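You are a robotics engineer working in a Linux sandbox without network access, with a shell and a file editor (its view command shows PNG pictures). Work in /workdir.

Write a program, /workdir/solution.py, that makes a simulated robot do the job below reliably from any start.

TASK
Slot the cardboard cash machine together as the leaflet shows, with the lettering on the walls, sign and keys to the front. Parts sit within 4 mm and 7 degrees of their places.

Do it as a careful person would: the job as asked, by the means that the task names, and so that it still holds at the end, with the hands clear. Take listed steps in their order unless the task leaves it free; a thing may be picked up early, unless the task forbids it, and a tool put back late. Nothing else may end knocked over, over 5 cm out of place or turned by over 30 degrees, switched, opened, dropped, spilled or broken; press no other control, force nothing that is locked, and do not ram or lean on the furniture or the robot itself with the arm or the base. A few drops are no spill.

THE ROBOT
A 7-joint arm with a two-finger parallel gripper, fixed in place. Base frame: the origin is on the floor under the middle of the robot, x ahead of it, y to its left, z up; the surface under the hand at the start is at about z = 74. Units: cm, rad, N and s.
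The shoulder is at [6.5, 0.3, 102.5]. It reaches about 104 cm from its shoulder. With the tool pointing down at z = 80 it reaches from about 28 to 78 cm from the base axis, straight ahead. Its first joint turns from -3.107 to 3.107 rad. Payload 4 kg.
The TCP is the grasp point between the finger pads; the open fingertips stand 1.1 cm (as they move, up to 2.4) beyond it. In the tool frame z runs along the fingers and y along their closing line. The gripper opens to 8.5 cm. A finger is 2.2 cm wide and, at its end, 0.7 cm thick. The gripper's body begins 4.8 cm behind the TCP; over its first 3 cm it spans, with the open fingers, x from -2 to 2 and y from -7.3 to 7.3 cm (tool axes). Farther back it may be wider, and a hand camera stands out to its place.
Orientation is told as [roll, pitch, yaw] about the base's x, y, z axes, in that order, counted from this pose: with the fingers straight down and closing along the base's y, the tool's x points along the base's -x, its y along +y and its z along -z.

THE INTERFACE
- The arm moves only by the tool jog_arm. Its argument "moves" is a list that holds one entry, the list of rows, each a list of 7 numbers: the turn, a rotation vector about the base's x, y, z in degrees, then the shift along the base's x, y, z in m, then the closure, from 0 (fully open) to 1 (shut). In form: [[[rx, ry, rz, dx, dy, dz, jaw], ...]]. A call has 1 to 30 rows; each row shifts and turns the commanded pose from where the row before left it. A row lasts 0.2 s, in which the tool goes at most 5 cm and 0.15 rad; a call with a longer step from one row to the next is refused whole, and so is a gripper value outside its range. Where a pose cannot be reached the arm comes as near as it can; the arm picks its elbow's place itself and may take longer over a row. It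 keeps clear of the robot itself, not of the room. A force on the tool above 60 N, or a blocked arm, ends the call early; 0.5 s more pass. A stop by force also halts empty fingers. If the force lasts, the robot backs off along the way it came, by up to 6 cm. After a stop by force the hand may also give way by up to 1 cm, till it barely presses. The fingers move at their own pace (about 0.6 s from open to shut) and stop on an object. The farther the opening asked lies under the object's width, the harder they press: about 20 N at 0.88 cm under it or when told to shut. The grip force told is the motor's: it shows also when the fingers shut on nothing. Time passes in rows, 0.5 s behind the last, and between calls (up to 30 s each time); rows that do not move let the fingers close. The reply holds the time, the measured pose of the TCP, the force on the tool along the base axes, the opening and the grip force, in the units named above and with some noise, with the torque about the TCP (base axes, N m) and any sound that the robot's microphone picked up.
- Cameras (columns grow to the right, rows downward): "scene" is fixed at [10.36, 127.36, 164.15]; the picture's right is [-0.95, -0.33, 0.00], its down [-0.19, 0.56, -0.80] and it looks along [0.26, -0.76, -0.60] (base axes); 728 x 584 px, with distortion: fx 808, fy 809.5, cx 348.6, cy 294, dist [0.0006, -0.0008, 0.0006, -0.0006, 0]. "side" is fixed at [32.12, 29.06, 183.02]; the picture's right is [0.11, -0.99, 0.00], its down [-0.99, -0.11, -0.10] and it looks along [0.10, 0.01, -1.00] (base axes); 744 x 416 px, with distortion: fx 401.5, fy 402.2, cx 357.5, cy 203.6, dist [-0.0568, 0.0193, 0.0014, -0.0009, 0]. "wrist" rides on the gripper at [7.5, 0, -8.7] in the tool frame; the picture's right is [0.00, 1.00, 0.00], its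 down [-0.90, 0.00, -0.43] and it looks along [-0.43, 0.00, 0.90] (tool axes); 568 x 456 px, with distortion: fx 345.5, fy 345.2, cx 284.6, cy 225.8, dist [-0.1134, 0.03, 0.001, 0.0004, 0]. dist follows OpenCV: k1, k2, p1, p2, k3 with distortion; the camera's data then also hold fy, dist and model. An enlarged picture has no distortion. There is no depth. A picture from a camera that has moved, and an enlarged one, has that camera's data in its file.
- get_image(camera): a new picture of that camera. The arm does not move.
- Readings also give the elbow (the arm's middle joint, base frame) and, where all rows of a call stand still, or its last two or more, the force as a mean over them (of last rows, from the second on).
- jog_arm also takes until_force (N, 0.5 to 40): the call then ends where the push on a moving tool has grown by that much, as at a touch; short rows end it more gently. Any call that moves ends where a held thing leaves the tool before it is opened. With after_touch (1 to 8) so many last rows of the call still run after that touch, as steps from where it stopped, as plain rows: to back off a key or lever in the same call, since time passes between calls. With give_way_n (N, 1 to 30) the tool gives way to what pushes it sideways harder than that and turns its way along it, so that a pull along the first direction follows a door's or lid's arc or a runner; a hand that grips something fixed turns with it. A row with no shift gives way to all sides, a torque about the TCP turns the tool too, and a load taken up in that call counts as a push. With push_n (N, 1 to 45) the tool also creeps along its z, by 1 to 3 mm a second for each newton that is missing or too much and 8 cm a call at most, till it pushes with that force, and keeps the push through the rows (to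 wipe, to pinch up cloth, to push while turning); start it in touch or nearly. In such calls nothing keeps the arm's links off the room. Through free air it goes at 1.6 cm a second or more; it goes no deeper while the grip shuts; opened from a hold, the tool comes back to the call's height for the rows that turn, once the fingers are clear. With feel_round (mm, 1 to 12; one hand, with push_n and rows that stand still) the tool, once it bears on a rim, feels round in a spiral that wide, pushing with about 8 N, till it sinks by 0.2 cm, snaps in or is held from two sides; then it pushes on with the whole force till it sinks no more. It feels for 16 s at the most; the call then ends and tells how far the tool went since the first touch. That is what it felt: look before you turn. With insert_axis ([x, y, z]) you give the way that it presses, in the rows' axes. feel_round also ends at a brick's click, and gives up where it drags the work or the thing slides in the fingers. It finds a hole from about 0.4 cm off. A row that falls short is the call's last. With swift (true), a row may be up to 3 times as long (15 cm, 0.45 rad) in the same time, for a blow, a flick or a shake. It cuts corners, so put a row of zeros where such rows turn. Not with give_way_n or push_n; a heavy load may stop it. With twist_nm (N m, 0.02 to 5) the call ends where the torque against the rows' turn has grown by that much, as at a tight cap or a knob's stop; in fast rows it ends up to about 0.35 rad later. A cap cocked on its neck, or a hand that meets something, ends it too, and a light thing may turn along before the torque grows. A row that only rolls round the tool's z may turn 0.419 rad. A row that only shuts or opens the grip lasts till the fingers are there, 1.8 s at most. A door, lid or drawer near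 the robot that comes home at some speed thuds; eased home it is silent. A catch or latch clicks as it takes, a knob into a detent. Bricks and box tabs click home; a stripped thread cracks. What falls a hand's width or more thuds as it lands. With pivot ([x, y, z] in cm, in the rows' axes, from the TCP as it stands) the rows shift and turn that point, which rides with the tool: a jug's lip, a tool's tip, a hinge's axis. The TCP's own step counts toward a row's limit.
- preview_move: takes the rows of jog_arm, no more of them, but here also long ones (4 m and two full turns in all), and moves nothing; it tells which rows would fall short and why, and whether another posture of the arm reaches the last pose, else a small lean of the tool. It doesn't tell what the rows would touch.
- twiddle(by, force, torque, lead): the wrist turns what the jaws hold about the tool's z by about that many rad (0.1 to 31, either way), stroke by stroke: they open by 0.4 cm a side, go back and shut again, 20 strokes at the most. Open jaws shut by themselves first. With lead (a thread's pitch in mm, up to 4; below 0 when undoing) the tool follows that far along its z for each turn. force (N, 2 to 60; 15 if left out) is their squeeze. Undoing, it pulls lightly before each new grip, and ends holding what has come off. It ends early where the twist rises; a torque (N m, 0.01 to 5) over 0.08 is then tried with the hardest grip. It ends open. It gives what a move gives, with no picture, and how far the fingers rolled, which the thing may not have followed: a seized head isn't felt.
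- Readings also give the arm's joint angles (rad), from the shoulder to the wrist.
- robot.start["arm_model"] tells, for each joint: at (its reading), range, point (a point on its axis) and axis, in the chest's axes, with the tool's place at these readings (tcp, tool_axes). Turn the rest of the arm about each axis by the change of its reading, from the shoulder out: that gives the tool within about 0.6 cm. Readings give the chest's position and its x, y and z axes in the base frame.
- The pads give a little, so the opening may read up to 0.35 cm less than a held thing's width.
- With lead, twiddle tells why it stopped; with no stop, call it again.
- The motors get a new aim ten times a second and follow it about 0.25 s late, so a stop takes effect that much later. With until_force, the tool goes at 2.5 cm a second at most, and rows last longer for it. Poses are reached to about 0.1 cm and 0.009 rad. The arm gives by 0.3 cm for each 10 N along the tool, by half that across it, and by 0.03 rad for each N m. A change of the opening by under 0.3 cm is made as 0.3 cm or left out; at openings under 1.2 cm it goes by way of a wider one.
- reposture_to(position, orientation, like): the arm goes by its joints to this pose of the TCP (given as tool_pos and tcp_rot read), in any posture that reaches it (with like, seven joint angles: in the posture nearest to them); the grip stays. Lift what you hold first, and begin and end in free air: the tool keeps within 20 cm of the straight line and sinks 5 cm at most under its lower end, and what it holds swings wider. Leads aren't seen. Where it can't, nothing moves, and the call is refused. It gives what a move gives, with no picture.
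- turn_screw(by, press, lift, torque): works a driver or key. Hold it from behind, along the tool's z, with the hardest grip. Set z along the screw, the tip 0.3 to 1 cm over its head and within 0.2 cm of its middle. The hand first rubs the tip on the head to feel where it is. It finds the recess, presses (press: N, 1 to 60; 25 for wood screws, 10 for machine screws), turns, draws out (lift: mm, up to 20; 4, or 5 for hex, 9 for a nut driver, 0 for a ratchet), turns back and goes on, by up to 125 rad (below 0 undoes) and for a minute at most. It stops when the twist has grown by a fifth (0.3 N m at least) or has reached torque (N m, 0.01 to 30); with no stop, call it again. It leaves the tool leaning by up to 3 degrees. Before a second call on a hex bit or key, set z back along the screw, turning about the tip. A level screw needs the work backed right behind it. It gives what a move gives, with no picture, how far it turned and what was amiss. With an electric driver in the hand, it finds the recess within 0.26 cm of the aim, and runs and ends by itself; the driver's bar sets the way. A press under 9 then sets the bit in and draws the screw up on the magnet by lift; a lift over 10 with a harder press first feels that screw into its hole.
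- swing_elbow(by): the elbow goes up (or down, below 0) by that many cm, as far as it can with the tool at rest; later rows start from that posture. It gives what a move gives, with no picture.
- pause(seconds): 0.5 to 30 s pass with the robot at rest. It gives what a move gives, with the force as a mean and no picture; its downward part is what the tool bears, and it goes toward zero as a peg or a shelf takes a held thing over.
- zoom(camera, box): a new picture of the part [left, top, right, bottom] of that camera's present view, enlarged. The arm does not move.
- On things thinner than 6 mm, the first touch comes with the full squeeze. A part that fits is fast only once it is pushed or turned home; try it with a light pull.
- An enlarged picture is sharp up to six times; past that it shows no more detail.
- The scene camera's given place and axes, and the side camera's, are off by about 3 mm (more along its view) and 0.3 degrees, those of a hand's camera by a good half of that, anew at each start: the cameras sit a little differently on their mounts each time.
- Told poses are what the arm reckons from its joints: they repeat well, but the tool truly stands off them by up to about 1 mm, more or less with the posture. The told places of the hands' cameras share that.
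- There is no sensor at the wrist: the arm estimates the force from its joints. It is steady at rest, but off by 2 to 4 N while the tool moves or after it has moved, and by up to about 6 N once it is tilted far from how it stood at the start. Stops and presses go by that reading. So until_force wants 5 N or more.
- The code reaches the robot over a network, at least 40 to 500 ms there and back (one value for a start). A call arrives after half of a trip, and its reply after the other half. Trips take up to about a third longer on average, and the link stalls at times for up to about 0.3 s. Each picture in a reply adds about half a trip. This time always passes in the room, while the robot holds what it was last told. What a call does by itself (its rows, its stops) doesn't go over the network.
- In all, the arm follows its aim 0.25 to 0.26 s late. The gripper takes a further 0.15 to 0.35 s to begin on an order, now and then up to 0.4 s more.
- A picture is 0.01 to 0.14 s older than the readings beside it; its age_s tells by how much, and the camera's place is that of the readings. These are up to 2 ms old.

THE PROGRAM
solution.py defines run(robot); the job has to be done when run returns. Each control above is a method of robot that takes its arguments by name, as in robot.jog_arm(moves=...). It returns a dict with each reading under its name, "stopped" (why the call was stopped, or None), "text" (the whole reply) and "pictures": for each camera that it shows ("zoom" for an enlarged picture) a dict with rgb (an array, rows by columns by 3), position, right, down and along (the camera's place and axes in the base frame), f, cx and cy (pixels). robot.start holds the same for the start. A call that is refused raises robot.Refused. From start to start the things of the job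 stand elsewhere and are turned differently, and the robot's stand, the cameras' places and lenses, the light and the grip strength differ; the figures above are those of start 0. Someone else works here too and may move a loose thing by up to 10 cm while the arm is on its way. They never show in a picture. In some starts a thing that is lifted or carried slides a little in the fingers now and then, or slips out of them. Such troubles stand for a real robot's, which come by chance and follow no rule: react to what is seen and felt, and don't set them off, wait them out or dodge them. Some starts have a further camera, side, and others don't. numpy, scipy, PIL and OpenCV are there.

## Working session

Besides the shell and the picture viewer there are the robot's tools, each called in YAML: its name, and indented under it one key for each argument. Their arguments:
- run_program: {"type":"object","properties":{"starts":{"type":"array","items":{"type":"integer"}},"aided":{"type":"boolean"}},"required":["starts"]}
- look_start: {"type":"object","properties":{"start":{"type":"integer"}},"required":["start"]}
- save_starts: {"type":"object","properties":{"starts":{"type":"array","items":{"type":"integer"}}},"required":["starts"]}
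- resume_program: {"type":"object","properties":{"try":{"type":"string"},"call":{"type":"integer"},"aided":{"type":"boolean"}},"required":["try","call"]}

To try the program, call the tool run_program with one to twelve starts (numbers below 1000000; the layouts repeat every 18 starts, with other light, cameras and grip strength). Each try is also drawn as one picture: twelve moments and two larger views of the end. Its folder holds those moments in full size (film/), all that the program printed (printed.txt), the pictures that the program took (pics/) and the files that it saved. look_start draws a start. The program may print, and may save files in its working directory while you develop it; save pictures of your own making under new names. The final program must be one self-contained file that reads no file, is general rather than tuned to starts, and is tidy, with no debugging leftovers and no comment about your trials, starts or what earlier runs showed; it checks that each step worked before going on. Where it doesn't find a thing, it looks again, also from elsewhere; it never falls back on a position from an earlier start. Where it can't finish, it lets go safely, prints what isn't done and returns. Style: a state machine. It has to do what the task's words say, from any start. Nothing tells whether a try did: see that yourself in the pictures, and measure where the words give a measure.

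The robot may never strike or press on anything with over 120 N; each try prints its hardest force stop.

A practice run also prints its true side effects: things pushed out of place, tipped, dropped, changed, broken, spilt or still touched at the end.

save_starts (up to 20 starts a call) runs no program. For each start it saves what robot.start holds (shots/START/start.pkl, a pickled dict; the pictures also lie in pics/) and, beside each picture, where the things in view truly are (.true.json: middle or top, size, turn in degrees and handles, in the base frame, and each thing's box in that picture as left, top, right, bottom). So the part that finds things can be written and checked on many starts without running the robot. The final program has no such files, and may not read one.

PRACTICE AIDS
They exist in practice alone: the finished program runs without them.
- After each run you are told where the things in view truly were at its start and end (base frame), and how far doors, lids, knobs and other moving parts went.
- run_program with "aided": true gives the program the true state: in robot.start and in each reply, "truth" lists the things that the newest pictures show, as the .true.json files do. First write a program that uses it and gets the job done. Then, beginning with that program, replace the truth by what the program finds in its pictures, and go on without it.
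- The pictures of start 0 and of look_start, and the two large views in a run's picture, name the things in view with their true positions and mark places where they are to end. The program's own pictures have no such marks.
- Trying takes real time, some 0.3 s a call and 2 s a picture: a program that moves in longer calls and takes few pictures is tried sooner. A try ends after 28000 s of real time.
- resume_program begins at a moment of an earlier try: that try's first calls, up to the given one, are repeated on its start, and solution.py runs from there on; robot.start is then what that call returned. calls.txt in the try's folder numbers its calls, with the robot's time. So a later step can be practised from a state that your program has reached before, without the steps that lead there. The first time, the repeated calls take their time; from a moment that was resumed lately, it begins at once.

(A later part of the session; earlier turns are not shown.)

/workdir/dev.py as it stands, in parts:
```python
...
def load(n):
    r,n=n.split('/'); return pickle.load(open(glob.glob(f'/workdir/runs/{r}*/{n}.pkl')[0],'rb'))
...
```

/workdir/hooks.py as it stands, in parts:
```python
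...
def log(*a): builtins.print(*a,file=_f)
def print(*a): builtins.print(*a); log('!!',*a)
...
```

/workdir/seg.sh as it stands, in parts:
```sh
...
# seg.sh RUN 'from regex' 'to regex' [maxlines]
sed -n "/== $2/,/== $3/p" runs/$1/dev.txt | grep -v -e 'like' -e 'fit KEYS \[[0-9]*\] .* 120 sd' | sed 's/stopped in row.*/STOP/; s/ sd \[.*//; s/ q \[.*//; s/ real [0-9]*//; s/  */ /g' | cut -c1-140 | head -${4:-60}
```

run_program:
  starts: [148,149,150,151,152,153,154,155,156,157,158,159]

```text
start 148: the program ran to its end; ended at 1114 s after 587 calls; force stops 0; side effects: none; picture: runs/036_start148/film.png
truly, at the start (base frame, cm): yellow motor middle [32.5, 40.7, 75.4], turned 94.0 degrees; red battery middle [37.0, 19.1, 77.2], turned -10.0 degrees; card sleeve middle [34.8, 6.9, 77.5], turned -124.0 degrees; white receipt roll middle [35.3, -3.4, 76.3], turned 126.0 degrees; roller bearer middle [40.0, 63.5, 77.4], turned 0.0 degrees; roller bearer middle [40.0, 59.3, 77.4], turned 0.0 degrees; note roller middle [37.0, 51.5, 76.3], turned 0.0 degrees; note roller middle [42.0, 51.5, 76.3], turned 0.0 degrees; play money bundle middle [40.1, 41.0, 75.4], turned -9.0 degrees; side wall middle [43.0, 72.5, 82.9], turned 0.0 degrees; side wall middle [43.0, 68.0, 82.9], turned 0.0 degrees; front wall middle [55.0, 5.0, 77.8], turned -90.0 degrees; back wall middle [65.0, 5.0, 81.8], turned -90.0 degrees; screen panel middle [60.0, 5.0, 78.8], turned -90.0 degrees; deck panel middle [60.9, 62.5, 77.0], turned -90.0 degrees; key block middle [35.5, 29.7, 75.4], turned -142.0 degrees
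truly, at the end (base frame, cm): yellow motor middle [52.3, 30.9, 76.9], turned 0.0 degrees; red battery middle [59.6, 30.1, 78.4], turned 90.0 degrees; card sleeve middle [52.3, 27.7, 78.7], turned -90.0 degrees; white receipt roll middle [59.9, 37.0, 78.1], turned -38.0 degrees; roller bearer middle [52.9, 40.9, 78.0], turned 0.0 degrees; roller bearer middle [52.9, 33.6, 78.0], turned 0.0 degrees; note roller middle [55.2, 37.3, 79.0], turned 180.0 degrees; note roller middle [50.7, 37.4, 79.0], turned 0.0 degrees; play money bundle middle [53.1, 37.3, 80.5], turned -90.0 degrees; side wall middle [55.1, 42.6, 83.5], turned 0.0 degrees; side wall middle [55.1, 25.6, 83.5], turned 0.0 degrees; front wall middle [48.6, 34.0, 79.6], turned -90.0 degrees; back wall middle [61.7, 34.1, 83.6], turned -90.0 degrees; screen panel middle [58.1, 34.1, 86.6], turned -90.0 degrees; deck panel middle [52.0, 34.0, 83.6], turned -90.0 degrees; key block middle [52.2, 34.5, 83.5], turned -90.0 degrees
scenario ['roof', 'sign'] drag []
roof: it has slipped out of the fingers
sign: it has slipped out of the fingers
GIVEN UP sign
fitted 18 sim 1113.3 real 3055

start 149: the program ran to its end; ended at 1058 s after 582 calls; force stops 0; side effects: none; picture: runs/036_start149/film.png
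truly, at the start (base frame, cm): yellow motor middle [34.2, -9.5, 75.7], turned 179.0 degrees; red battery middle [36.4, 9.3, 77.2], turned 77.0 degrees; card sleeve middle [36.8, 2.0, 77.5], turned -5.0 degrees; white receipt roll middle [32.0, 7.7, 75.5], turned 74.0 degrees; roller bearer middle [40.0, 58.5, 77.4], turned 0.0 degrees; roller bearer middle [40.0, 54.3, 77.4], turned 0.0 degrees; note roller middle [37.0, 46.5, 76.3], turned 0.0 degrees; note roller middle [42.0, 46.5, 76.3], turned 0.0 degrees; play money bundle middle [35.6, 34.7, 75.4], turned 74.0 degrees; side wall middle [43.0, 67.5, 82.9], turned 0.0 degrees; side wall middle [43.0, 63.0, 82.9], turned 0.0 degrees; front wall middle [55.0, 0.0, 77.8], turned -90.0 degrees; back wall middle [65.0, 0.0, 81.8], turned -90.0 degrees; screen panel middle [60.0, 0.0, 78.8], turned -90.0 degrees; deck panel middle [60.8, 57.5, 77.0], turned -90.0 degrees; key block middle [32.5, 17.4, 75.2], turned 111.0 degrees
truly, at the end (base frame, cm): yellow motor middle [52.2, 25.8, 76.9], turned 0.0 degrees; red battery middle [59.4, 24.9, 78.4], turned -90.0 degrees; card sleeve middle [52.1, 22.7, 78.7], turned 90.0 degrees; white receipt roll middle [59.8, 31.9, 78.1], turned -19.0 degrees; roller bearer middle [52.8, 35.8, 78.0], turned 0.0 degrees; roller bearer middle [52.8, 28.6, 78.0], turned 0.0 degrees; note roller middle [55.0, 32.3, 79.0], turned -179.0 degrees; note roller middle [50.7, 32.2, 79.0], turned -180.0 degrees; play money bundle middle [53.2, 32.2, 80.5], turned -90.0 degrees; side wall middle [55.0, 37.5, 83.5], turned 0.0 degrees; side wall middle [54.9, 20.5, 83.5], turned 0.0 degrees; front wall middle [48.4, 29.0, 79.6], turned -90.0 degrees; back wall middle [61.5, 28.9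, 83.6], turned -90.0 degrees; screen panel middle [57.9, 29.0, 86.6], turned -90.0 degrees; deck panel middle [51.7, 28.9, 83.6], turned -90.0 degrees; key block middle [52.0, 29.4, 83.5], turned -90.0 degrees
scenario ['deck', 'key block'] drag []
motor: it has slid too far in the fingers
deck: it has slipped out of the fingers
key block: it has slipped out of the fingers
fitted 19 sim 1058.0 real 2093

start 150: the program ran to its end; ended at 992 s after 518 calls; force stops 0; side effects: none; picture: runs/036_start150/film.png
truly, at the start (base frame, cm): yellow motor middle [40.8, 2.8, 75.7], turned -168.0 degrees; red battery middle [41.4, 9.6, 77.2], turned 145.0 degrees; card sleeve middle [44.3, -7.9, 77.5], turned -177.0 degrees; white receipt roll middle [44.3, 17.6, 76.3], turned -90.0 degrees; roller bearer middle [45.0, 58.5, 77.4], turned 0.0 degrees; roller bearer middle [45.0, 54.3, 77.4], turned 0.0 degrees; note roller middle [42.0, 46.5, 76.3], turned 0.0 degrees; note roller middle [47.0, 46.5, 76.3], turned 0.0 degrees; play money bundle middle [43.7, 34.5, 75.4], turned 0.0 degrees; side wall middle [48.0, 67.5, 82.9], turned 0.0 degrees; side wall middle [48.0, 63.0, 82.9], turned 0.0 degrees; front wall middle [60.0, 0.0, 77.8], turned -90.0 degrees; back wall middle [70.0, 0.0, 81.8], turned -90.0 degrees; screen panel middle [65.0, 0.0, 78.8], turned -90.0 degrees; deck panel middle [65.8, 57.5, 77.0], turned -90.0 degrees; key block middle [38.0, 24.5, 75.3], turned 76.0 degrees
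truly, at the end (base frame, cm): yellow motor middle [57.3, 25.9, 76.9], turned 0.0 degrees; red battery middle [64.5, 24.9, 78.4], turned -90.0 degrees; card sleeve middle [57.3, 22.6, 78.7], turned 90.0 degrees; white receipt roll middle [64.9, 32.0, 78.1], turned -144.0 degrees; roller bearer middle [57.9, 35.8, 78.0], turned 0.0 degrees; roller bearer middle [57.9, 28.6, 78.0], turned 0.0 degrees; note roller middle [60.1, 32.2, 79.0], turned 0.0 degrees; note roller middle [55.7, 32.2, 79.0], turned 0.0 degrees; play money bundle middle [58.1, 32.2, 80.5], turned -90.0 degrees; side wall middle [60.1, 37.5, 83.5], turned 0.0 degrees; side wall middle [60.1, 20.5, 83.5], turned 0.0 degrees; front wall middle [53.5, 29.0, 79.6], turned -90.0 degrees; back wall middle [66.7, 29.0, 83.6], turned -90.0 degrees; screen panel middle [63.1, 29.0, 86.6], turned -90.0 degrees; deck panel middle [57.0, 29.0, 83.6], turned -90.0 degrees; key block middle [57.1, 29.5, 83.5], turned -91.0 degrees
scenario ['front roller', 'motor'] drag []
motor: it has slipped out of the fingers
front roller: it has slipped out of the fingers
fitted 19 sim 992.2 real 1867

start 151: the program ran to its end; ended at 1087 s after 628 calls; force stops 0; side effects: none; picture: runs/036_start151/film.png
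truly, at the start (base frame, cm): yellow motor middle [43.3, 1.2, 75.7], turned 22.0 degrees; red battery middle [39.8, -5.8, 77.2], turned -126.0 degrees; card sleeve middle [41.1, -18.7, 77.5], turned 95.0 degrees; white receipt roll middle [35.8, 8.5, 75.1], turned -88.0 degrees; roller bearer middle [45.0, 48.5, 77.4], turned 0.0 degrees; roller bearer middle [45.0, 44.3, 77.4], turned 0.0 degrees; note roller middle [42.0, 36.5, 76.3], turned 0.0 degrees; note roller middle [47.0, 36.5, 76.3], turned 0.0 degrees; play money bundle middle [40.7, 25.7, 75.4], turned 15.0 degrees; side wall middle [48.0, 57.5, 82.9], turned 0.0 degrees; side wall middle [48.0, 53.0, 82.9], turned 0.0 degrees; front wall middle [60.0, -10.0, 77.8], turned -90.0 degrees; back wall middle [70.0, -10.0, 81.8], turned -90.0 degrees; screen panel middle [65.0, -10.0, 78.8], turned -90.0 degrees; deck panel middle [65.8, 47.5, 77.0], turned -90.0 degrees; key block middle [40.6, 14.1, 75.4], turned 93.0 degrees
truly, at the end (base frame, cm): yellow motor middle [57.3, 15.9, 76.9], turned 0.0 degrees; red battery middle [64.5, 15.0, 78.4], turned -90.0 degrees; card sleeve middle [57.2, 12.7, 78.7], turned 90.0 degrees; white receipt roll middle [64.7, 22.1, 78.1], turned 140.0 degrees; roller bearer middle [57.9, 25.8, 78.0], turned 0.0 degrees; roller bearer middle [57.9, 18.6, 78.0], turned 0.0 degrees; note roller middle [60.1, 22.3, 79.0], turned -180.0 degrees; note roller middle [55.7, 22.4, 79.0], turned -180.0 degrees; play money bundle middle [58.1, 22.2, 80.5], turned 90.0 degrees; side wall middle [60.1, 27.5, 83.5], turned 0.0 degrees; side wall middle [60.1, 10.5, 83.5], turned 0.0 degrees; front wall middle [53.4, 19.0, 79.6], turned -90.0 degrees; back wall middle [66.7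, 19.0, 83.6], turned -90.0 degrees; screen panel middle [63.1, 19.1, 86.6], turned -90.0 degrees; deck panel middle [57.0, 19.0, 83.6], turned -90.0 degrees; key block middle [57.2, 19.4, 83.5], turned -90.0 degrees
scenario ['card', 'roof'] drag ['card']
deck: it does not sit in its place
deck: it does not sit in its place
card: it has slipped out of the fingers
roof: it has slipped out of the fingers
fitted 19 sim 1086.6 real 2111

start 152: the program ran to its end; ended at 1121 s after 649 calls; force stops 0; side effects: none; picture: runs/036_start152/film.png
truly, at the start (base frame, cm): yellow motor middle [39.5, 17.5, 75.7], turned 0.0 degrees; red battery middle [38.5, 12.5, 77.2], turned -90.0 degrees; card sleeve middle [39.0, -4.1, 77.5], turned 130.0 degrees; white receipt roll middle [30.2, 14.6, 75.1], turned 96.0 degrees; roller bearer middle [40.0, 63.5, 77.4], turned 0.0 degrees; roller bearer middle [40.0, 59.3, 77.4], turned 0.0 degrees; note roller middle [37.0, 51.5, 76.3], turned 0.0 degrees; note roller middle [42.0, 51.5, 76.3], turned 0.0 degrees; play money bundle middle [37.5, 32.1, 75.4], turned -93.0 degrees; side wall middle [43.0, 72.5, 82.9], turned 0.0 degrees; side wall middle [43.0, 68.0, 82.9], turned 0.0 degrees; front wall middle [55.0, 5.0, 77.8], turned -90.0 degrees; back wall middle [65.0, 5.0, 81.8], turned -90.0 degrees; screen panel middle [60.0, 5.0, 78.8], turned -90.0 degrees; deck panel middle [60.8, 62.5, 77.0], turned -90.0 degrees; key block middle [36.4, 24.8, 75.4], turned -80.0 degrees
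truly, at the end (base frame, cm): yellow motor middle [52.2, 31.0, 76.9], turned 0.0 degrees; red battery middle [59.4, 30.1, 78.4], turned -91.0 degrees; card sleeve middle [52.1, 27.7, 78.7], turned 90.0 degrees; white receipt roll middle [59.7, 37.1, 78.1], turned 112.0 degrees; roller bearer middle [52.7, 40.9, 78.0], turned 0.0 degrees; roller bearer middle [52.7, 33.7, 78.0], turned 0.0 degrees; note roller middle [54.9, 37.4, 79.0], turned 180.0 degrees; note roller middle [50.5, 37.5, 79.0], turned 180.0 degrees; play money bundle middle [53.0, 37.3, 80.5], turned 90.0 degrees; side wall middle [55.0, 42.6, 83.5], turned 0.0 degrees; side wall middle [54.9, 25.6, 83.5], turned 0.0 degrees; front wall middle [48.3, 34.1, 79.6], turned -90.0 degrees; back wall middle [61.5, 34.1, 83.6], turned -90.0 degrees; screen panel middle [58.0, 34.1, 86.6], turned -90.0 degrees; deck panel middle [51.8, 34.2, 83.6], turned -90.0 degrees; key block middle [51.9, 34.7, 83.5], turned -90.0 degrees
scenario ['front roller', 'roof'] drag ['roof']
battery: it has slipped out of the fingers
front roller: it has slipped out of the fingers
deck: it has slipped out of the fingers
roof: it has slipped out of the fingers
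fitted 19 sim 1121.3 real 2133

start 153: the program ran to its end; ended at 1113 s after 556 calls; force stops 0; side effects: none; picture: runs/036_start153/film.png
truly, at the start (base frame, cm): yellow motor middle [33.6, -6.3, 75.7], turned -171.0 degrees; red battery middle [40.6, 4.2, 77.2], turned 52.0 degrees; card sleeve middle [40.1, -11.0, 77.5], turned 165.0 degrees; white receipt roll middle [35.5, 7.4, 76.3], turned -56.0 degrees; roller bearer middle [40.0, 58.5, 77.4], turned 0.0 degrees; roller bearer middle [40.0, 54.3, 77.4], turned 0.0 degrees; note roller middle [37.0, 46.5, 76.3], turned 0.0 degrees; note roller middle [42.0, 46.5, 76.3], turned 0.0 degrees; play money bundle middle [35.0, 34.8, 75.4], turned -79.0 degrees; side wall middle [43.0, 67.5, 82.9], turned 0.0 degrees; side wall middle [43.0, 63.0, 82.9], turned 0.0 degrees; front wall middle [55.0, 0.0, 77.8], turned -90.0 degrees; back wall middle [65.0, 0.0, 81.8], turned -90.0 degrees; screen panel middle [60.0, 0.0, 78.8], turned -90.0 degrees; deck panel middle [60.8, 57.5, 77.0], turned -90.0 degrees; key block middle [36.8, 25.4, 75.4], turned -81.0 degrees
truly, at the end (base frame, cm): yellow motor middle [52.2, 26.0, 76.9], turned 0.0 degrees; red battery middle [59.5, 25.1, 78.4], turned 90.0 degrees; card sleeve middle [52.3, 22.7, 78.7], turned -90.0 degrees; white receipt roll middle [59.8, 32.1, 78.1], turned -26.0 degrees; roller bearer middle [52.8, 35.9, 78.0], turned 0.0 degrees; roller bearer middle [52.7, 28.7, 78.0], turned 0.0 degrees; note roller middle [54.9, 32.5, 79.0], turned -180.0 degrees; note roller middle [50.5, 32.4, 79.0], turned 180.0 degrees; play money bundle middle [52.9, 32.3, 80.5], turned -90.0 degrees; side wall middle [55.0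, 37.6, 83.5], turned 0.0 degrees; side wall middle [55.0, 20.6, 83.5], turned 0.0 degrees; front wall middle [48.4, 29.1, 79.6], turned -90.0 degrees; back wall middle [61.7, 29.1, 83.6], turned -90.0 degrees; screen panel middle [58.0, 29.1, 86.6], turned -90.0 degrees; deck panel middle [51.9, 29.0, 83.6], turned -90.0 degrees; key block middle [52.1, 29.6, 83.5], turned -90.0 degrees
scenario ['screen', 'right bearer'] drag ['screen']
right bearer: it has slipped out of the fingers
right bearer: the right bearer is not where it was
screen: it has slipped out of the fingers
fitted 19 sim 1113.0 real 2129

start 154: the program ran to its end; ended at 947 s after 560 calls; force stops 0; side effects: none; picture: runs/036_start154/film.png
truly, at the start (base frame, cm): yellow motor middle [42.1, 16.0, 75.3], turned 88.0 degrees; red battery middle [45.0, -6.9, 77.2], turned 159.0 degrees; card sleeve middle [50.7, 0.5, 77.5], turned -76.0 degrees; white receipt roll middle [49.3, 17.6, 76.3], turned -90.0 degrees; roller bearer middle [50.0, 58.5, 77.4], turned 0.0 degrees; roller bearer middle [50.0, 54.3, 77.4], turned 0.0 degrees; note roller middle [47.0, 46.5, 76.3], turned 0.0 degrees; note roller middle [52.0, 46.5, 76.3], turned 0.0 degrees; play money bundle middle [52.0, 36.9, 75.4], turned 0.0 degrees; side wall middle [53.0, 67.5, 82.9], turned 0.0 degrees; side wall middle [53.0, 63.0, 82.9], turned 0.0 degrees; front wall middle [65.0, 0.0, 77.8], turned -90.0 degrees; back wall middle [75.0, 0.0, 81.8], turned -90.0 degrees; screen panel middle [70.0, 0.0, 78.8], turned -90.0 degrees; deck panel middle [70.9, 57.5, 77.0], turned -90.0 degrees; key block middle [44.7, 6.7, 75.4], turned -37.0 degrees
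truly, at the end (base frame, cm): yellow motor middle [62.2, 26.0, 76.9], turned 0.0 degrees; red battery middle [69.6, 25.0, 78.4], turned -89.0 degrees; card sleeve middle [62.2, 22.8, 78.7], turned -90.0 degrees; white receipt roll middle [69.8, 32.1, 78.1], turned -141.0 degrees; roller bearer middle [62.8, 35.9, 78.0], turned 0.0 degrees; roller bearer middle [62.8, 28.7, 78.0], turned 0.0 degrees; note roller middle [65.0, 32.4, 79.0], turned -180.0 degrees; note roller middle [60.7, 32.4, 79.0], turned 180.0 degrees; play money bundle middle [63.1, 32.3, 80.5], turned 90.0 degrees; side wall middle [65.0, 37.6, 83.5], turned 0.0 degrees; side wall middle [65.0, 20.6, 83.5], turned 0.0 degrees; front wall middle [58.4, 29.1, 79.6], turned -90.0 degrees; back wall middle [71.5, 29.1, 83.6], turned -90.0 degrees; screen panel middle [68.0, 29.1, 86.6], turned -90.0 degrees; deck panel middle [61.8, 29.1, 83.6], turned -90.0 degrees; key block middle [62.0, 29.7, 83.5], turned -90.0 degrees
scenario ['money', 'back roller'] drag []
back roller: it has slipped out of the fingers
money: it has slipped out of the fingers
fitted 19 sim 947.0 real 2033

start 155: the program ran to its end; ended at 1531 s after 755 calls; force stops 0; side effects: none; picture: runs/036_start155/film.png
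truly, at the start (base frame, cm): yellow motor middle [38.1, -5.1, 75.7], turned 59.0 degrees; red battery middle [41.8, 23.9, 77.2], turned 10.0 degrees; card sleeve middle [48.1, -8.1, 77.3], turned -3.0 degrees; white receipt roll middle [37.2, 7.2, 75.5], turned -6.0 degrees; roller bearer middle [45.0, 63.5, 77.4], turned 0.0 degrees; roller bearer middle [45.0, 59.3, 77.4], turned 0.0 degrees; note roller middle [42.0, 51.5, 76.3], turned 0.0 degrees; note roller middle [47.0, 51.5, 76.3], turned 0.0 degrees; play money bundle middle [43.4, 41.1, 75.4], turned 171.0 degrees; side wall middle [48.0, 72.5, 82.9], turned 0.0 degrees; side wall middle [48.0, 68.0, 82.9], turned 0.0 degrees; front wall middle [60.0, 5.0, 77.8], turned -90.0 degrees; back wall middle [70.0, 5.0, 81.8], turned -90.0 degrees; screen panel middle [65.0, 5.0, 78.8], turned -90.0 degrees; deck panel middle [65.9, 62.5, 77.0], turned -90.0 degrees; key block middle [44.0, 29.5, 75.4], turned -90.0 degrees
truly, at the end (base frame, cm): yellow motor middle [57.2, 30.9, 76.9], turned 0.0 degrees; red battery middle [64.6, 30.0, 78.4], turned 90.0 degrees; card sleeve middle [57.3, 27.7, 78.7], turned 90.0 degrees; white receipt roll middle [64.9, 37.0, 78.1], turned -99.0 degrees; roller bearer middle [57.8, 40.8, 78.0], turned 0.0 degrees; roller bearer middle [57.8, 33.6, 78.0], turned 0.0 degrees; note roller middle [59.9, 37.3, 79.0], turned 180.0 degrees; note roller middle [55.6, 37.3, 79.0], turned 180.0 degrees; play money bundle middle [58.0, 37.1, 80.5], turned 90.0 degrees; side wall middle [60.0, 42.5, 83.5], turned 0.0 degrees; side wall middle [60.0, 25.5, 83.5], turned 0.0 degrees; front wall middle [53.5, 34.0, 79.6], turned -90.0 degrees; back wall middle [66.6, 34.1, 83.6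], turned -90.0 degrees; screen panel middle [63.1, 34.1, 86.6], turned -90.0 degrees; deck panel middle [56.8, 34.1, 83.6], turned -90.0 degrees; key block middle [44.0, 29.5, 75.4], turned -90.0 degrees
scenario ['money', 'card'] drag []
money: it has slipped out of the fingers
card: it has slipped out of the fingers
card: the card is not where it was
card: the fingers did not close on it as they should
card: it has been shifted
card: the fingers did not close on it as they should
fitted 15 sim 1531.1 real 3450

start 156: the program ran to its end; ended at 974 s after 566 calls; force stops 0; side effects: none; picture: runs/036_start156/film.png
truly, at the start (base frame, cm): yellow motor middle [37.7, 5.9, 75.7], turned 166.0 degrees; red battery middle [33.7, -12.1, 77.2], turned -139.0 degrees; card sleeve middle [38.8, -17.8, 77.5], turned 108.0 degrees; white receipt roll middle [39.9, 25.2, 76.3], turned -39.0 degrees; roller bearer middle [40.0, 48.5, 77.4], turned 0.0 degrees; roller bearer middle [40.0, 44.3, 77.4], turned 0.0 degrees; note roller middle [37.0, 36.5, 76.3], turned 0.0 degrees; note roller middle [42.0, 36.5, 76.3], turned 0.0 degrees; play money bundle middle [33.0, 23.7, 75.3], turned -2.0 degrees; side wall middle [43.0, 57.5, 82.9], turned 0.0 degrees; side wall middle [43.0, 53.0, 82.9], turned 0.0 degrees; front wall middle [55.0, -10.0, 77.8], turned -90.0 degrees; back wall middle [65.0, -10.0, 81.8], turned -90.0 degrees; screen panel middle [60.0, -10.0, 78.8], turned -90.0 degrees; deck panel middle [60.8, 47.5, 77.0], turned -90.0 degrees; key block middle [34.7, -7.1, 75.4], turned 180.0 degrees
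truly, at the end (base frame, cm): yellow motor middle [52.3, 16.0, 76.9], turned 1.0 degrees; red battery middle [59.6, 15.0, 78.4], turned -91.0 degrees; card sleeve middle [52.3, 12.7, 78.7], turned -90.0 degrees; white receipt roll middle [59.9, 22.0, 78.1], turned -43.0 degrees; roller bearer middle [52.9, 25.8, 78.0], turned 0.0 degrees; roller bearer middle [52.9, 18.6, 78.0], turned 0.0 degrees; note roller middle [55.1, 22.2, 79.0], turned 0.0 degrees; note roller middle [50.7, 22.3, 79.0], turned 0.0 degrees; play money bundle middle [53.0, 22.3, 80.5], turned 90.0 degrees; side wall middle [55.1, 27.5, 83.5], turned 0.0 degrees; side wall middle [55.1, 10.5, 83.5], turned 0.0 degrees; front wall middle [48.5, 19.0, 79.6], turned -90.0 degrees; back wall middle [61.7, 19.0, 83.6], turned -90.0 degrees; screen panel middle [58.1, 19.0, 86.6], turned -90.0 degrees; deck panel middle [52.0, 19.0, 83.6], turned -90.0 degrees; key block middle [52.2, 19.5, 83.5], turned -90.0 degrees
scenario ['receipt roll', 'right bearer'] drag []
receipt roll: it has slipped out of the fingers
right bearer: it has slipped out of the fingers
card: it has slipped out of the fingers
fitted 19 sim 973.8 real 1876

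start 157: the program ran to its end; ended at 1596 s after 776 calls; force stops 0; side effects: cm card is still touched; picture: runs/036_start157/film.png
truly, at the start (base frame, cm): yellow motor middle [49.3, -13.4, 75.7], turned 1.0 degrees; red battery middle [47.6, 23.5, 77.2], turned 117.0 degrees; card sleeve middle [49.5, -2.5, 77.5], turned -90.0 degrees; white receipt roll middle [40.6, 38.9, 75.1], turned 83.0 degrees; roller bearer middle [50.0, 53.5, 77.4], turned 0.0 degrees; roller bearer middle [50.0, 49.3, 77.4], turned 0.0 degrees; note roller middle [47.0, 41.5, 76.3], turned 0.0 degrees; note roller middle [52.0, 41.5, 76.3], turned 0.0 degrees; play money bundle middle [47.0, 29.6, 75.4], turned -78.0 degrees; side wall middle [53.0, 62.5, 82.9], turned 0.0 degrees; side wall middle [53.0, 58.0, 82.9], turned 0.0 degrees; front wall middle [65.0, -5.0, 77.8], turned -90.0 degrees; back wall middle [75.0, -5.0, 81.8], turned -90.0 degrees; screen panel middle [70.0, -5.0, 78.8], turned -90.0 degrees; deck panel middle [70.8, 52.5, 77.0], turned -90.0 degrees; key block middle [46.1, 14.7, 75.4], turned 163.0 degrees
truly, at the end (base frame, cm): yellow motor middle [62.3, 21.0, 76.9], turned 0.0 degrees; red battery middle [69.6, 20.0, 78.4], turned 90.0 degrees; card sleeve middle [62.3, 17.8, 78.7], turned 90.0 degrees; white receipt roll middle [69.9, 27.1, 78.1], turned -23.0 degrees; roller bearer middle [62.9, 30.9, 78.0], turned 0.0 degrees; roller bearer middle [62.9, 23.6, 78.0], turned 0.0 degrees; note roller middle [65.2, 27.3, 79.0], turned -180.0 degrees; note roller middle [60.8, 27.5, 79.0], turned 0.0 degrees; play money bundle middle [63.1, 27.1, 80.5], turned -90.0 degrees; side wall middle [65.0, 32.5, 83.5],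 turned 0.0 degrees; side wall middle [65.0, 15.5, 83.5], turned 0.0 degrees; front wall middle [58.5, 23.9, 79.6], turned -90.0 degrees; back wall middle [71.7, 23.9, 83.6], turned -90.0 degrees; screen panel middle [68.1, 24.1, 86.6], turned -90.0 degrees; deck panel middle [61.9, 24.0, 83.6], turned -90.0 degrees; key block middle [46.1, 14.7, 75.4], turned 163.0 degrees
scenario ['left side wall', 'card sleeve'] drag []
card sleeve: it has slipped out of the fingers
card sleeve: it has slipped out of the fingers
card sleeve: it is not where it was let go
card sleeve: it is not where it was let go
card sleeve: the card sleeve is not where it was
card sleeve: it is not where it was let go
left side wall: it has slipped out of the fingers
card: it has slipped out of the fingers
fitted 15 sim 1595.8 real 3480

start 158: the program ran to its end; ended at 815 s after 524 calls; force stops 0; side effects: none; picture: runs/036_start158/film.png
truly, at the start (base frame, cm): yellow motor middle [17.2, -50.6, 75.7], turned -15.0 degrees; red battery middle [21.7, -38.0, 76.4], turned 49.0 degrees; card sleeve middle [11.4, -56.1, 77.5], turned -143.0 degrees; white receipt roll middle [21.4, -47.0, 76.3], turned 167.0 degrees; roller bearer middle [59.0, -11.7, 77.4], turned -45.0 degrees; roller bearer middle [56.1, -14.6, 77.4], turned -45.0 degrees; note roller middle [48.4, -18.0, 76.3], turned -45.0 degrees; note roller middle [52.0, -21.6, 76.3], turned -45.0 degrees; play money bundle middle [39.5, -26.3, 75.4], turned -22.0 degrees; side wall middle [67.5, -7.4, 82.9], turned -45.0 degrees; side wall middle [64.3, -10.6, 82.9], turned -45.0 degrees; front wall middle [28.3, -63.6, 77.8], turned -135.0 degrees; back wall middle [35.3, -70.7, 81.8], turned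 -135.0 degrees; screen panel middle [31.8, -67.2, 78.8], turned -135.0 degrees; deck panel middle [73.1, -27.1, 77.0], turned -135.0 degrees; key block middle [34.3, -35.0, 75.4], turned -135.0 degrees
truly, at the end (base frame, cm): yellow motor middle [44.7, -43.4, 76.9], turned -45.0 degrees; red battery middle [49.2, -49.2, 78.4], turned -135.0 degrees; card sleeve middle [42.4, -45.7, 78.7], turned -135.0 degrees; white receipt roll middle [54.4, -44.4, 78.1], turned -41.0 degrees; roller bearer middle [52.1, -36.9, 78.0], turned -45.0 degrees; roller bearer middle [47.0, -42.0, 78.0], turned -45.0 degrees; note roller middle [51.1, -41.0, 79.0], turned -45.0 degrees; note roller middle [48.0, -37.9, 79.0], turned -45.0 degrees; play money bundle middle [49.6, -39.6, 80.5], turned -135.0 degrees; side wall middle [54.8, -37.2, 83.5], turned -45.0 degrees; side wall middle [42.8, -49.3, 83.5], turned -45.0 degrees; front wall middle [44.2, -38.6, 79.6], turned -135.0 degrees; back wall middle [53.5, -48.0, 83.6], turned -135.0 degrees; screen panel middle [51.0, -45.4, 86.6], turned -135.0 degrees; deck panel middle [46.6, -41.1, 83.6], turned -135.0 degrees; key block middle [47.2, -40.8, 83.5], turned -135.0 degrees
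scenario ['battery', 'roof'] drag []
battery: it has slipped out of the fingers
roof: it has slipped out of the fingers
fitted 19 sim 814.8 real 1655

start 159: the program ran to its end; ended at 1249 s after 651 calls; force stops 0; side effects: none; picture: runs/036_start159/film.png
truly, at the start (base frame, cm): yellow motor middle [42.4, 6.0, 75.7], turned 134.0 degrees; red battery middle [41.8, -16.6, 77.2], turned 121.0 degrees; card sleeve middle [39.4, -5.9, 77.5], turned 128.0 degrees; white receipt roll middle [35.1, 12.4, 75.1], turned -79.0 degrees; roller bearer middle [45.0, 48.5, 77.4], turned 0.0 degrees; roller bearer middle [45.0, 44.3, 77.4], turned 0.0 degrees; note roller middle [42.0, 36.5, 76.3], turned 0.0 degrees; note roller middle [47.0, 36.5, 76.3], turned 0.0 degrees; play money bundle middle [40.1, 24.2, 75.4], turned -151.0 degrees; side wall middle [48.0, 57.5, 82.9], turned 0.0 degrees; side wall middle [48.0, 53.0, 82.9], turned 0.0 degrees; front wall middle [60.0, -10.0, 77.8], turned -90.0 degrees; back wall middle [70.0, -10.0, 81.8], turned -90.0 degrees; screen panel middle [65.0, -10.0, 78.8], turned -90.0 degrees; deck panel middle [65.8, 47.5, 77.0], turned -90.0 degrees; key block middle [44.0, 14.5, 75.4], turned -90.0 degrees
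truly, at the end (base frame, cm): yellow motor middle [57.1, 15.9, 76.9], turned -1.0 degrees; red battery middle [64.5, 15.0, 78.4], turned 90.0 degrees; card sleeve middle [57.2, 12.7, 78.7], turned 90.0 degrees; white receipt roll middle [64.7, 22.1, 78.1], turned -83.0 degrees; roller bearer middle [57.7, 25.9, 78.0], turned 0.0 degrees; roller bearer middle [57.7, 18.6, 78.0], turned 0.0 degrees; note roller middle [60.0, 22.3, 79.0], turned -180.0 degrees; note roller middle [55.5, 22.3, 79.0], turned -180.0 degrees; play money bundle middle [58.0, 22.3, 80.5], turned 90.0 degrees; side wall middle [59.9, 27.6, 83.5], turned 0.0 degrees; side wall middle [60.0, 10.6, 83.5], turned 0.0 degrees; front wall middle [53.4, 19.1, 79.6], turned -90.0 degrees; back wall middle [66.5, 19.2, 83.6], turned -90.0 degrees; screen panel middle [62.9, 19.1, 86.6], turned -90.0 degrees; deck panel middle [56.8, 19.1, 83.6], turned -89.0 degrees; key block middle [57.0, 19.6, 83.5], turned -89.0 degrees
scenario ['card', 'right bearer'] drag []
right bearer: it has slipped out of the fingers
card: it has slipped out of the fingers
card: the fingers did not close on it as they should
fitted 19 sim 1249.2 real 2574
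```

```bash
cd /workdir; cp -r src src_036; f(){ sed -n "/== $2:carry/,\$p" runs/036_start$1/dev.txt | grep '== [a-z ]*:\(grip\|scan\|drag\|align\|release\|put_back\|set_down\|verify\)\|!!\|choose_drag\|DROP\|find' | sed 's/ real [0-9]*//; s/  */ /g' | cut -c1-170 | head -$3; }; f 148 sign 30; echo; f 155 card 40; echo; f 157 card 50
```

```text
 DROP at 0.99
!! sign: it has slipped out of the fingers
== sign:scan call 456
 find sign 5 [ 7.07 0.01 15.02 -126.88 -0.88 -126.88] [(1.02, 7.1, 0.0, 15.0), (1.02, 7.1, 0.0, 15.0), (1.02, 7.1, 0.0, 15.0)] 96s
== sign:grip call 480
== sign:align call 488
== sign:release call 492
 choose_drag way [4.00 0.00 0.00] tcp[2.72 0.00 0.28] 0s
== sign:drag call 497
== sign:scan call 500
 find sign 5 [ -16.15 -20.01 -1.50 -100.80 -41.81 -100.80] [(1.21, -16.1, -20.0, -1.4), (0.32, -12.3, -19.9, -1.5)] 6s
 choose_drag way [3.06 2.57 0.00] tcp[2.72 0.00 0.28] 0s
== sign:drag call 514
== sign:scan call 517
 find sign 5 [ -16.32 -20.18 -1.50 -100.94 -41.66 -100.94] [(1.19, -16.3, -20.2, -1.4), (0.33, -12.7, -17.4, -1.5)] 7s
 choose_drag way [0.69 3.94 0.00] tcp[2.72 0.00 0.28] 0s
== sign:drag call 531
== sign:scan call 534
 find sign 5 [ -16.68 -20.49 -1.50 -100.32 -42.37 -100.32] [(1.19, -16.7, -20.5, -1.5), (0.29, -16.0, -16.2, -1.5)] 4s
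 choose_drag way [-2.00 3.46 0.00] tcp[2.72 0.00 0.28] 0s
== sign:drag call 548
== sign:scan call 551
 find sign 5 [ -16.67 -20.47 -1.50 -100.30 -42.39 -100.30] [(1.19, -16.7, -20.5, -1.4), (0.51, -18.8, -18.4, -1.4)] 3s
 choose_drag way [-3.76 1.37 0.00] tcp[2.72 0.00 0.28] 0s
== sign:drag call 565
== sign:scan call 568
 find sign 5 [ -16.69 -20.47 -1.50 -100.31 -42.38 -100.31] [(1.19, -16.7, -20.5, -1.5), (0.49, -18.8, -18.4, -1.5)] 3s
 choose_drag way [-3.76 -1.37 0.00] tcp[2.72 0.00 0.28] 0s
== sign:drag call 582
!! GIVEN UP sign

 DROP at 0.98
!! card: it has slipped out of the fingers
== card:scan call 373
 find card 5 None [(0.69, 3.7, -21.0, -0.9), (0.69, 3.6, -21.0, -1.0), (0.67, 3.6, -21.0, -1.0)] 40s
 find card 12 None [(0.69, 3.7, -21.0, -0.9), (0.69, 4.0, -21.6, -1.2), (0.67, 3.6, -21.0, -1.0)] 63s
 find card 15 None [(0.69, -0.9, -12.2, 1.0), (0.68, -1.0, -13.5, 1.2), (0.67, -1.0, -12.5, 1.2)] 74s
 find card 15 [ 3.68 -21.04 -0.94 66.18 40.97 30.02] [(0.6, 2.8, -23.1, -1.0), (0.58, 9.7, -2.4, 1.0), (0.54, 2.8, -23.7, -0.2)] 92s
!! card: the card is not where it was
== card:scan call 456
 find card 5 None [(0.7, 3.6, -21.1, -0.9), (0.68, 3.6, -21.0, -1.0), (0.67, 3.7, -21.1, -1.0)] 109s
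 find card 10 None [(0.64, 3.7, -21.2, -1.1), (0.57, 7.2, -24.9, -1.0), (0.51, 2.6, -2.8, 11.0)] 131s
 find card 14 None [(0.64, 3.5, -21.0, -1.2), (0.58, 5.4, -26.2, 1.1), (0.57, 0.7, -27.2, 1.2)] 91s
 find card 15 None [(0.8, 5.1, -28.9, 1.2), (0.79, 5.1, -28.2, 0.9), (0.78, 5.1, -29.6, 1.0)] 80s
 find card 15 [ 5.08 -28.93 1.23 71.66 74.89 -68.91] [(0.75, 5.1, -29.9, 1.6), (0.74, 5.1, -28.9, 1.2), (0.73, 5.1, -28.8, 1.1)] 73s
== card:grip call 552
!! card: the fingers did not close on it as they should
== card:scan call 558
 find card 5 None [(0.71, 8.4, -18.8, 0.6), (0.71, 3.6, -21.0, -0.9), (0.69, 3.7, -21.1, -1.0)] 44s
 find card 10 None [(0.67, 3.7, -21.1, -1.1), (0.62, 1.0, -10.0, 7.0), (0.57, 2.7, -3.0, 11.4)] 70s
 find card 14 None [(0.65, 3.6, -21.1, -1.0), (0.62, -1.7, -6.0, 8.6), (0.59, -1.6, -6.1, 8.8)] 60s
 find card 15 None [(0.79, 5.1, -27.8, 0.9), (0.79, 5.1, -28.9, 1.3), (0.79, 5.2, -30.6, 3.5)] 51s
 find card 15 [ 5.05 -27.79 0.87 78.46 81.05 -64.08] [(0.74, 5.1, -29.9, 1.6), (0.73, 5.1, -29.0, 1.5), (0.73, 5.1, -28.6, 1.0)] 52s
!! card: it has been shifted
== card:grip call 669
!! card: the fingers did not close on it as they should
== card:scan call 675
 find card 5 None [(0.71, 3.7, -21.2, -1.0), (0.71, 8.5, -17.8, 0.6), (0.7, 3.7, -21.1, -1.0)] 41s
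 find card 10 None [(0.64, 3.6, -21.1, -1.0), (0.56, 9.9, -28.4, 1.1), (0.56, 9.8, -28.6, 1.0)] 61s
 find card 14 None [(0.63, 3.6, -21.0, -1.0), (0.56, -1.8, -6.1, 8.7), (0.56, 10.5, -29.6, 3.3)] 53s
 find card 15 None [(0.8, 5.1, -27.6, 0.8), (0.79, 5.1, -27.9, 1.1), (0.79, 5.1, -25.9, 2.7)] 43s
 find card 15 [ 5.06 -27.95 1.08 -61.98 -58.82 -72.53] [(0.73, 5.1, -30.5, 1.9), (0.73, 5.1, -28.9, 1.3), (0.72, 5.1, -29.7, 1.5)] 45s

== card:align call 701
== card:align call 726
== card:align call 751
```

```bash
cd /workdir && python - <<'E'
import pickle
L=pickle.load(open('runs/036_start155/log.pkl','rb'))
print([(v['call'],v['name'][0]) for v in L['views'] if 373<v['call']<400])
E
sed -n '/== sign:plan/,/== sign:drag/p' runs/036_start148/dev.txt | grep -v 'like\|choose_grasp None' | grep '== sign\|SIGN\|!!\|choose_grasp\|off' | sed 's/stopped in row.*/STOP/; s/ sd \[.*//; s/ q \[.*//; s/ real [0-9]*//; s/  */ /g' | cut -c1-150 | tail -n +8 | head -70;  sed -n '/== card:plan/,$p' runs/036_start157/dev.txt | grep '== \|!!\|choose_grasp c\|find' | sed 's/ real [0-9]*//; s/  */ /g' | cut -c1-150 | grep -v 'choose_grasp' | head -40
```

```text
[(376, 'w'), (377, 's'), (380, 'w'), (383, 'w'), (384, 's'), (387, 'w'), (388, 's'), (391, 'w'), (394, 'w'), (397, 'w')]
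 454 jog 15 t 703.4 off [-0.07 -0.03 6.26] rot [ 0.00 0.18 -0.10] F [0.0, 1.2, -0.1] w 1.79 0.1
 455 pau se=1 t 705.0 off [-0.07 -0.04 6.22] rot [ 0.00 0.18 -0.10] F [-0.1, 1.2, 0.1] w 1.79 0.1
!! sign: it has slipped out of the fingers
== sign:recover call 455
== sign:choose call 456 mem 343
== sign:scan call 456
== sign:plan call 467
== sign:inspect call 467
== sign:choose call 477 mem 481
== sign:plan call 477
 choose_grasp c0.74 w0.6 o1.6 r1.7 tcp[ 0.00 -0.02 1.85] z[ 0.00 -0.00 -1.00] cam[ 0.00 1.00 -0.00] 0s
 choose_grasp c0.74 w0.6 o1.6 r1.7 tcp[ 0.00 -0.02 1.85] z[ 0.00 -0.00 -1.00] cam[ 0.00 -1.00 0.00] 0s
 choose_grasp c1.48 w0.6 o1.6 r1.7 tcp[ 0.00 -4.07 2.10] z[ 0.00 0.71 -0.71] cam[ 0.00 -0.71 -0.71] 1s
 choose_grasp c0.69 w0.6 o1.6 r1.7 tcp[ 0.00 -0.02 1.85] z[ 0.00 -0.00 -1.00] cam[ 0.00 1.00 -0.00] 0s
 choose_grasp c0.69 w0.6 o1.6 r1.7 tcp[ 0.00 -0.02 1.85] z[ 0.00 -0.00 -1.00] cam[ 0.00 -1.00 0.00] 0s
 choose_grasp c1.09 w0.6 o1.6 r1.7 tcp[ 0.00 -4.10 -0.01] z[0.00 1.00 0.00] cam[ 0.00 0.00 -1.00] 0s
 choose_grasp c0.96 w0.6 o1.6 r1.7 tcp[ 0.00 -4.10 0.55] z[0.00 1.00 0.00] cam[ 0.00 0.00 -1.00] 0s
 choose_grasp c5.43 w4.55 o6.8 r5.7 tcp[1.97 0.21 0.00] z[-0.71 0.71 0.00] cam[-0.71 -0.71 0.00] 0s
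 choose_grasp c5.79 w4.55 o6.8 r5.7 tcp[ 2.14 -0.83 0.00] z[-0.87 0.50 0.00] cam[-0.50 -0.87 0.00] 0s
 choose_grasp c7.47 w4.55 o6.8 r5.7 tcp[ 1.94 -2.68 0.00] z[-0.50 0.87 0.00] cam[0.87 0.50 0.00] 0s
 choose_grasp c6.22 w4.55 o6.8 r5.7 tcp[2.14 0.62 0.00] z[-0.79 -0.61 0.00] cam[-0.61 0.79 0.00] 1s
== sign:approach call 477
 fit SIGN [480] [-0.08 0.04 -0.11 -0.08 0.12 -0.14] 0.97/0.65 150
== sign:grip call 480
 485 jog 2 t 797.9 off [23.28 19.95 18.20] rot [ 0.08 -0.57 -44.52] F [-0.9, 2.2, -0.8] w 4.56 17.6 2s 
== sign:carry call 485
 487 jog 15 t 801.7 off [ 0.04 -0.11 4.32] rot [-0.01 0.30 0.19] F [-1.1, 1.8, -1.8] w 4.56 17.3
 488 jog 4 un=8 t 803.0 off [-0.04 0.03 2.47] rot [-0.23 -0.04 -0.17] F [-1.4, 0.8, -1.1] w 4.56 17.2 2s 
== sign:align call 488
 fit SIGN [489, 490] [-0.03 -0.11 -0.03 0.25 -0.57 0.40] 0.92/0.63 242
 fit SIGN [489, 490] [-0.04 -0.13 -0.03 0.26 -0.67 0.42] 0.92/0.62 243
 fit SIGN [489, 490] [-0.01 -0.07 -0.00 -0.03 0.55 -0.48] 0.92/0.66 245
== sign:insert call 490
 491 jog 2 un=8 t 805.3 off [0.02 0.06 1.63] rot [ 0.16 0.00 -0.01] F [-0.8, 1.8, -0.7] w 4.56 17.0 3s 
 492 jog 13 un=6 t 808.7 off [ 0.02 -0.07 0.03] rot [ 0.16 0.00 -0.01] F [-0.5, 1.5, -1.3] w 4.56 17.2 6s STOP
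== sign:release call 492
 493 jog 1 t 810.0 off [ 0.02 -0.07 0.03] rot [ 0.16 0.00 -0.01] F [-0.6, 1.8, -1.6] w 5.68 0.0 3s 
== sign:choose call 494 mem 481
== sign:plan call 494
 choose_grasp c0.74 w0.6 o1.6 r1.7 tcp[ 0.00 -0.02 1.85] z[ 0.00 -0.00 -1.00] cam[ 0.00 1.00 -0.00] 1s
 choose_grasp c0.74 w0.6 o1.6 r1.7 tcp[ 0.00 -0.02 1.85] z[ 0.00 -0.00 -1.00] cam[ 0.00 -1.00 0.00] 0s
 choose_grasp c1.48 w0.6 o1.6 r1.7 tcp[ 0.00 -4.07 2.10] z[ 0.00 0.71 -0.71] cam[ 0.00 -0.71 -0.71] 1s
 choose_grasp c0.69 w0.6 o1.6 r1.7 tcp[ 0.00 -0.02 1.85] z[ 0.00 -0.00 -1.00] cam[ 0.00 1.00 -0.00] 0s
 choose_grasp c0.69 w0.6 o1.6 r1.7 tcp[ 0.00 -0.02 1.85] z[ 0.00 -0.00 -1.00] cam[ 0.00 -1.00 0.00] 0s
 choose_grasp c1.09 w0.6 o1.6 r1.7 tcp[ 0.00 -4.10 -0.01] z[0.00 1.00 0.00] cam[ 0.00 0.00 -1.00] 0s
 choose_grasp c0.96 w0.6 o1.6 r1.7 tcp[ 0.00 -4.10 0.55] z[0.00 1.00 0.00] cam[ 0.00 0.00 -1.00] 0s
 choose_grasp c5.43 w4.55 o6.8 r5.7 tcp[1.97 0.21 0.00] z[-0.71 0.71 0.00] cam[-0.71 -0.71 0.00] 0s
 choose_grasp c5.79 w4.55 o6.8 r5.7 tcp[ 2.14 -0.83 0.00] z[-0.87 0.50 0.00] cam[-0.50 -0.87 0.00] 1s
 choose_grasp c7.47 w4.55 o6.8 r5.7 tcp[ 1.94 -2.68 0.00] z[-0.50 0.87 0.00] cam[0.87 0.50 0.00] 2s
 choose_grasp c0.69 w0.6 o1.6 r1.7 tcp[ 0.00 -0.02 1.85] z[ 0.00 -0.00 -1.00] cam[ 0.00 1.00 -0.00] 0s
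 choose_grasp c0.69 w0.6 o1.6 r1.7 tcp[ 0.00 -0.02 1.85] z[ 0.00 -0.00 -1.00] cam[ 0.00 -1.00 0.00] 0s
 choose_grasp c0.96 w0.6 o1.6 r1.7 tcp[ 0.00 -4.10 -0.01] z[0.00 1.00 0.00] cam[0.00 0.00 1.00] 0s
 choose_grasp c0.96 w0.6 o1.6 r1.7 tcp[ 0.00 -4.10 0.55] z[0.00 1.00 0.00] cam[ 0.00 0.00 -1.00] 0s
 choose_grasp c6.37 w4.55 o6.8 r5.7 tcp[-2.11 -2.16 0.00] z[0.87 0.50 0.00] cam[ 0.50 -0.87 0.00] 0s
 choose_grasp c6.65 w4.55 o5.5 r5.7 tcp[-2.24 -1.11 0.00] z[0.71 0.71 0.00] cam[ 0.71 -0.71 0.00] 0s
 choose_grasp c5.74 w4.55 o6.8 r5.7 tcp[-2.10 -0.61 0.00] z[0.79 0.61 0.00] cam[-0.61 0.79 0.00] 0s
 choose_grasp c5.43 w4.55 o6.8 r5.7 tcp[1.97 0.21 0.00] z[-0.71 0.71 0.00] cam[-0.71 -0.71 0.00] 0s
 choose_grasp c5.79 w4.55 o6.8 r5.7 tcp[ 2.14 -0.83 0.00] z[-0.87 0.50 0.00] cam[-0.50 -0.87 0.00] 0s
 choose_grasp c7.47 w4.55 o6.8 r5.7 tcp[ 1.94 -2.68 0.00] z[-0.50 0.87 0.00] cam[0.87 0.50 0.00] 1s
 choose_grasp c6.63 w4.55 o6.8 r5.7 tcp[ 2.03 -2.47 0.00] z[-1.00 0.00 0.00] cam[0.00 1.00 0.00] 2s
 choose_grasp c0.74 w0.6 o1.6 r1.7 tcp[ 0.00 -0.02 1.85] z[ 0.00 -0.00 -1.00] cam[ 0.00 1.00 -0.00] 0s
 choose_grasp c0.74 w0.6 o1.6 r1.7 tcp[ 0.00 -0.02 1.85] z[ 0.00 -0.00 -1.00] cam[ 0.00 -1.00 0.00] 0s
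 choose_grasp c1.48 w0.6 o1.6 r1.7 tcp[ 0.00 -4.07 2.10] z[ 0.00 0.71 -0.71] cam[ 0.00 -0.71 -0.71] 1s
 choose_grasp c0.69 w0.6 o1.6 r1.7 tcp[ 0.00 -0.02 1.85] z[ 0.00 -0.00 -1.00] cam[ 0.00 1.00 -0.00] 0s
 choose_grasp c0.69 w0.6 o1.6 r1.7 tcp[ 0.00 -0.02 1.85] z[ 0.00 -0.00 -1.00] cam[ 0.00 -1.00 0.00] 0s
 choose_grasp c1.09 w0.6 o1.6 r1.7 tcp[ 0.00 -4.10 -0.01] z[0.00 1.00 0.00] cam[ 0.00 0.00 -1.00] 0s
 choose_grasp c0.96 w0.6 o1.6 r1.7 tcp[ 0.00 -4.10 0.55] z[0.00 1.00 0.00] cam[ 0.00 0.00 -1.00] 0s
 choose_grasp c6.66 w4.55 o6.8 r5.7 tcp[ 1.64 -2.89 0.00] z[-0.61 0.79 0.00] cam[0.79 0.61 0.00] 0s
 choose_grasp c5.08 w4.55 o6.8 r5.7 tcp[ 1.85 -0.99 0.00] z[-0.79 0.61 0.00] cam[-0.61 -0.79 0.00] 0s
 choose_grasp c5.79 w4.55 o5.5 r5.7 tcp[ 2.14 -0.83 0.00] z[-0.87 0.50 0.00] cam[-0.50 -0.87 0.00] 0s
== card:plan call 656
== card:approach call 656
== card:grip call 660
!! card: it has slipped out of the fingers
== card:recover call 666
== card:choose call 667 mem 435
== card:scan call 667
 find card 5 [-15.42 -32.45 2.20 6.73 0.16 -0.75] [(0.99, -15.4, -32.5, 2.2), (0.67, -15.4, -32.7, 3.8)] 7s
== card:plan call 678
== card:inspect call 678
== card:choose call 689 mem 435
== card:plan call 689
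== card:approach call 689
== card:grip call 693
== card:carry call 698
== card:align call 701
== card:insert call 703
== card:align call 726
== card:insert call 728
== card:align call 751
== card:insert call 753
```

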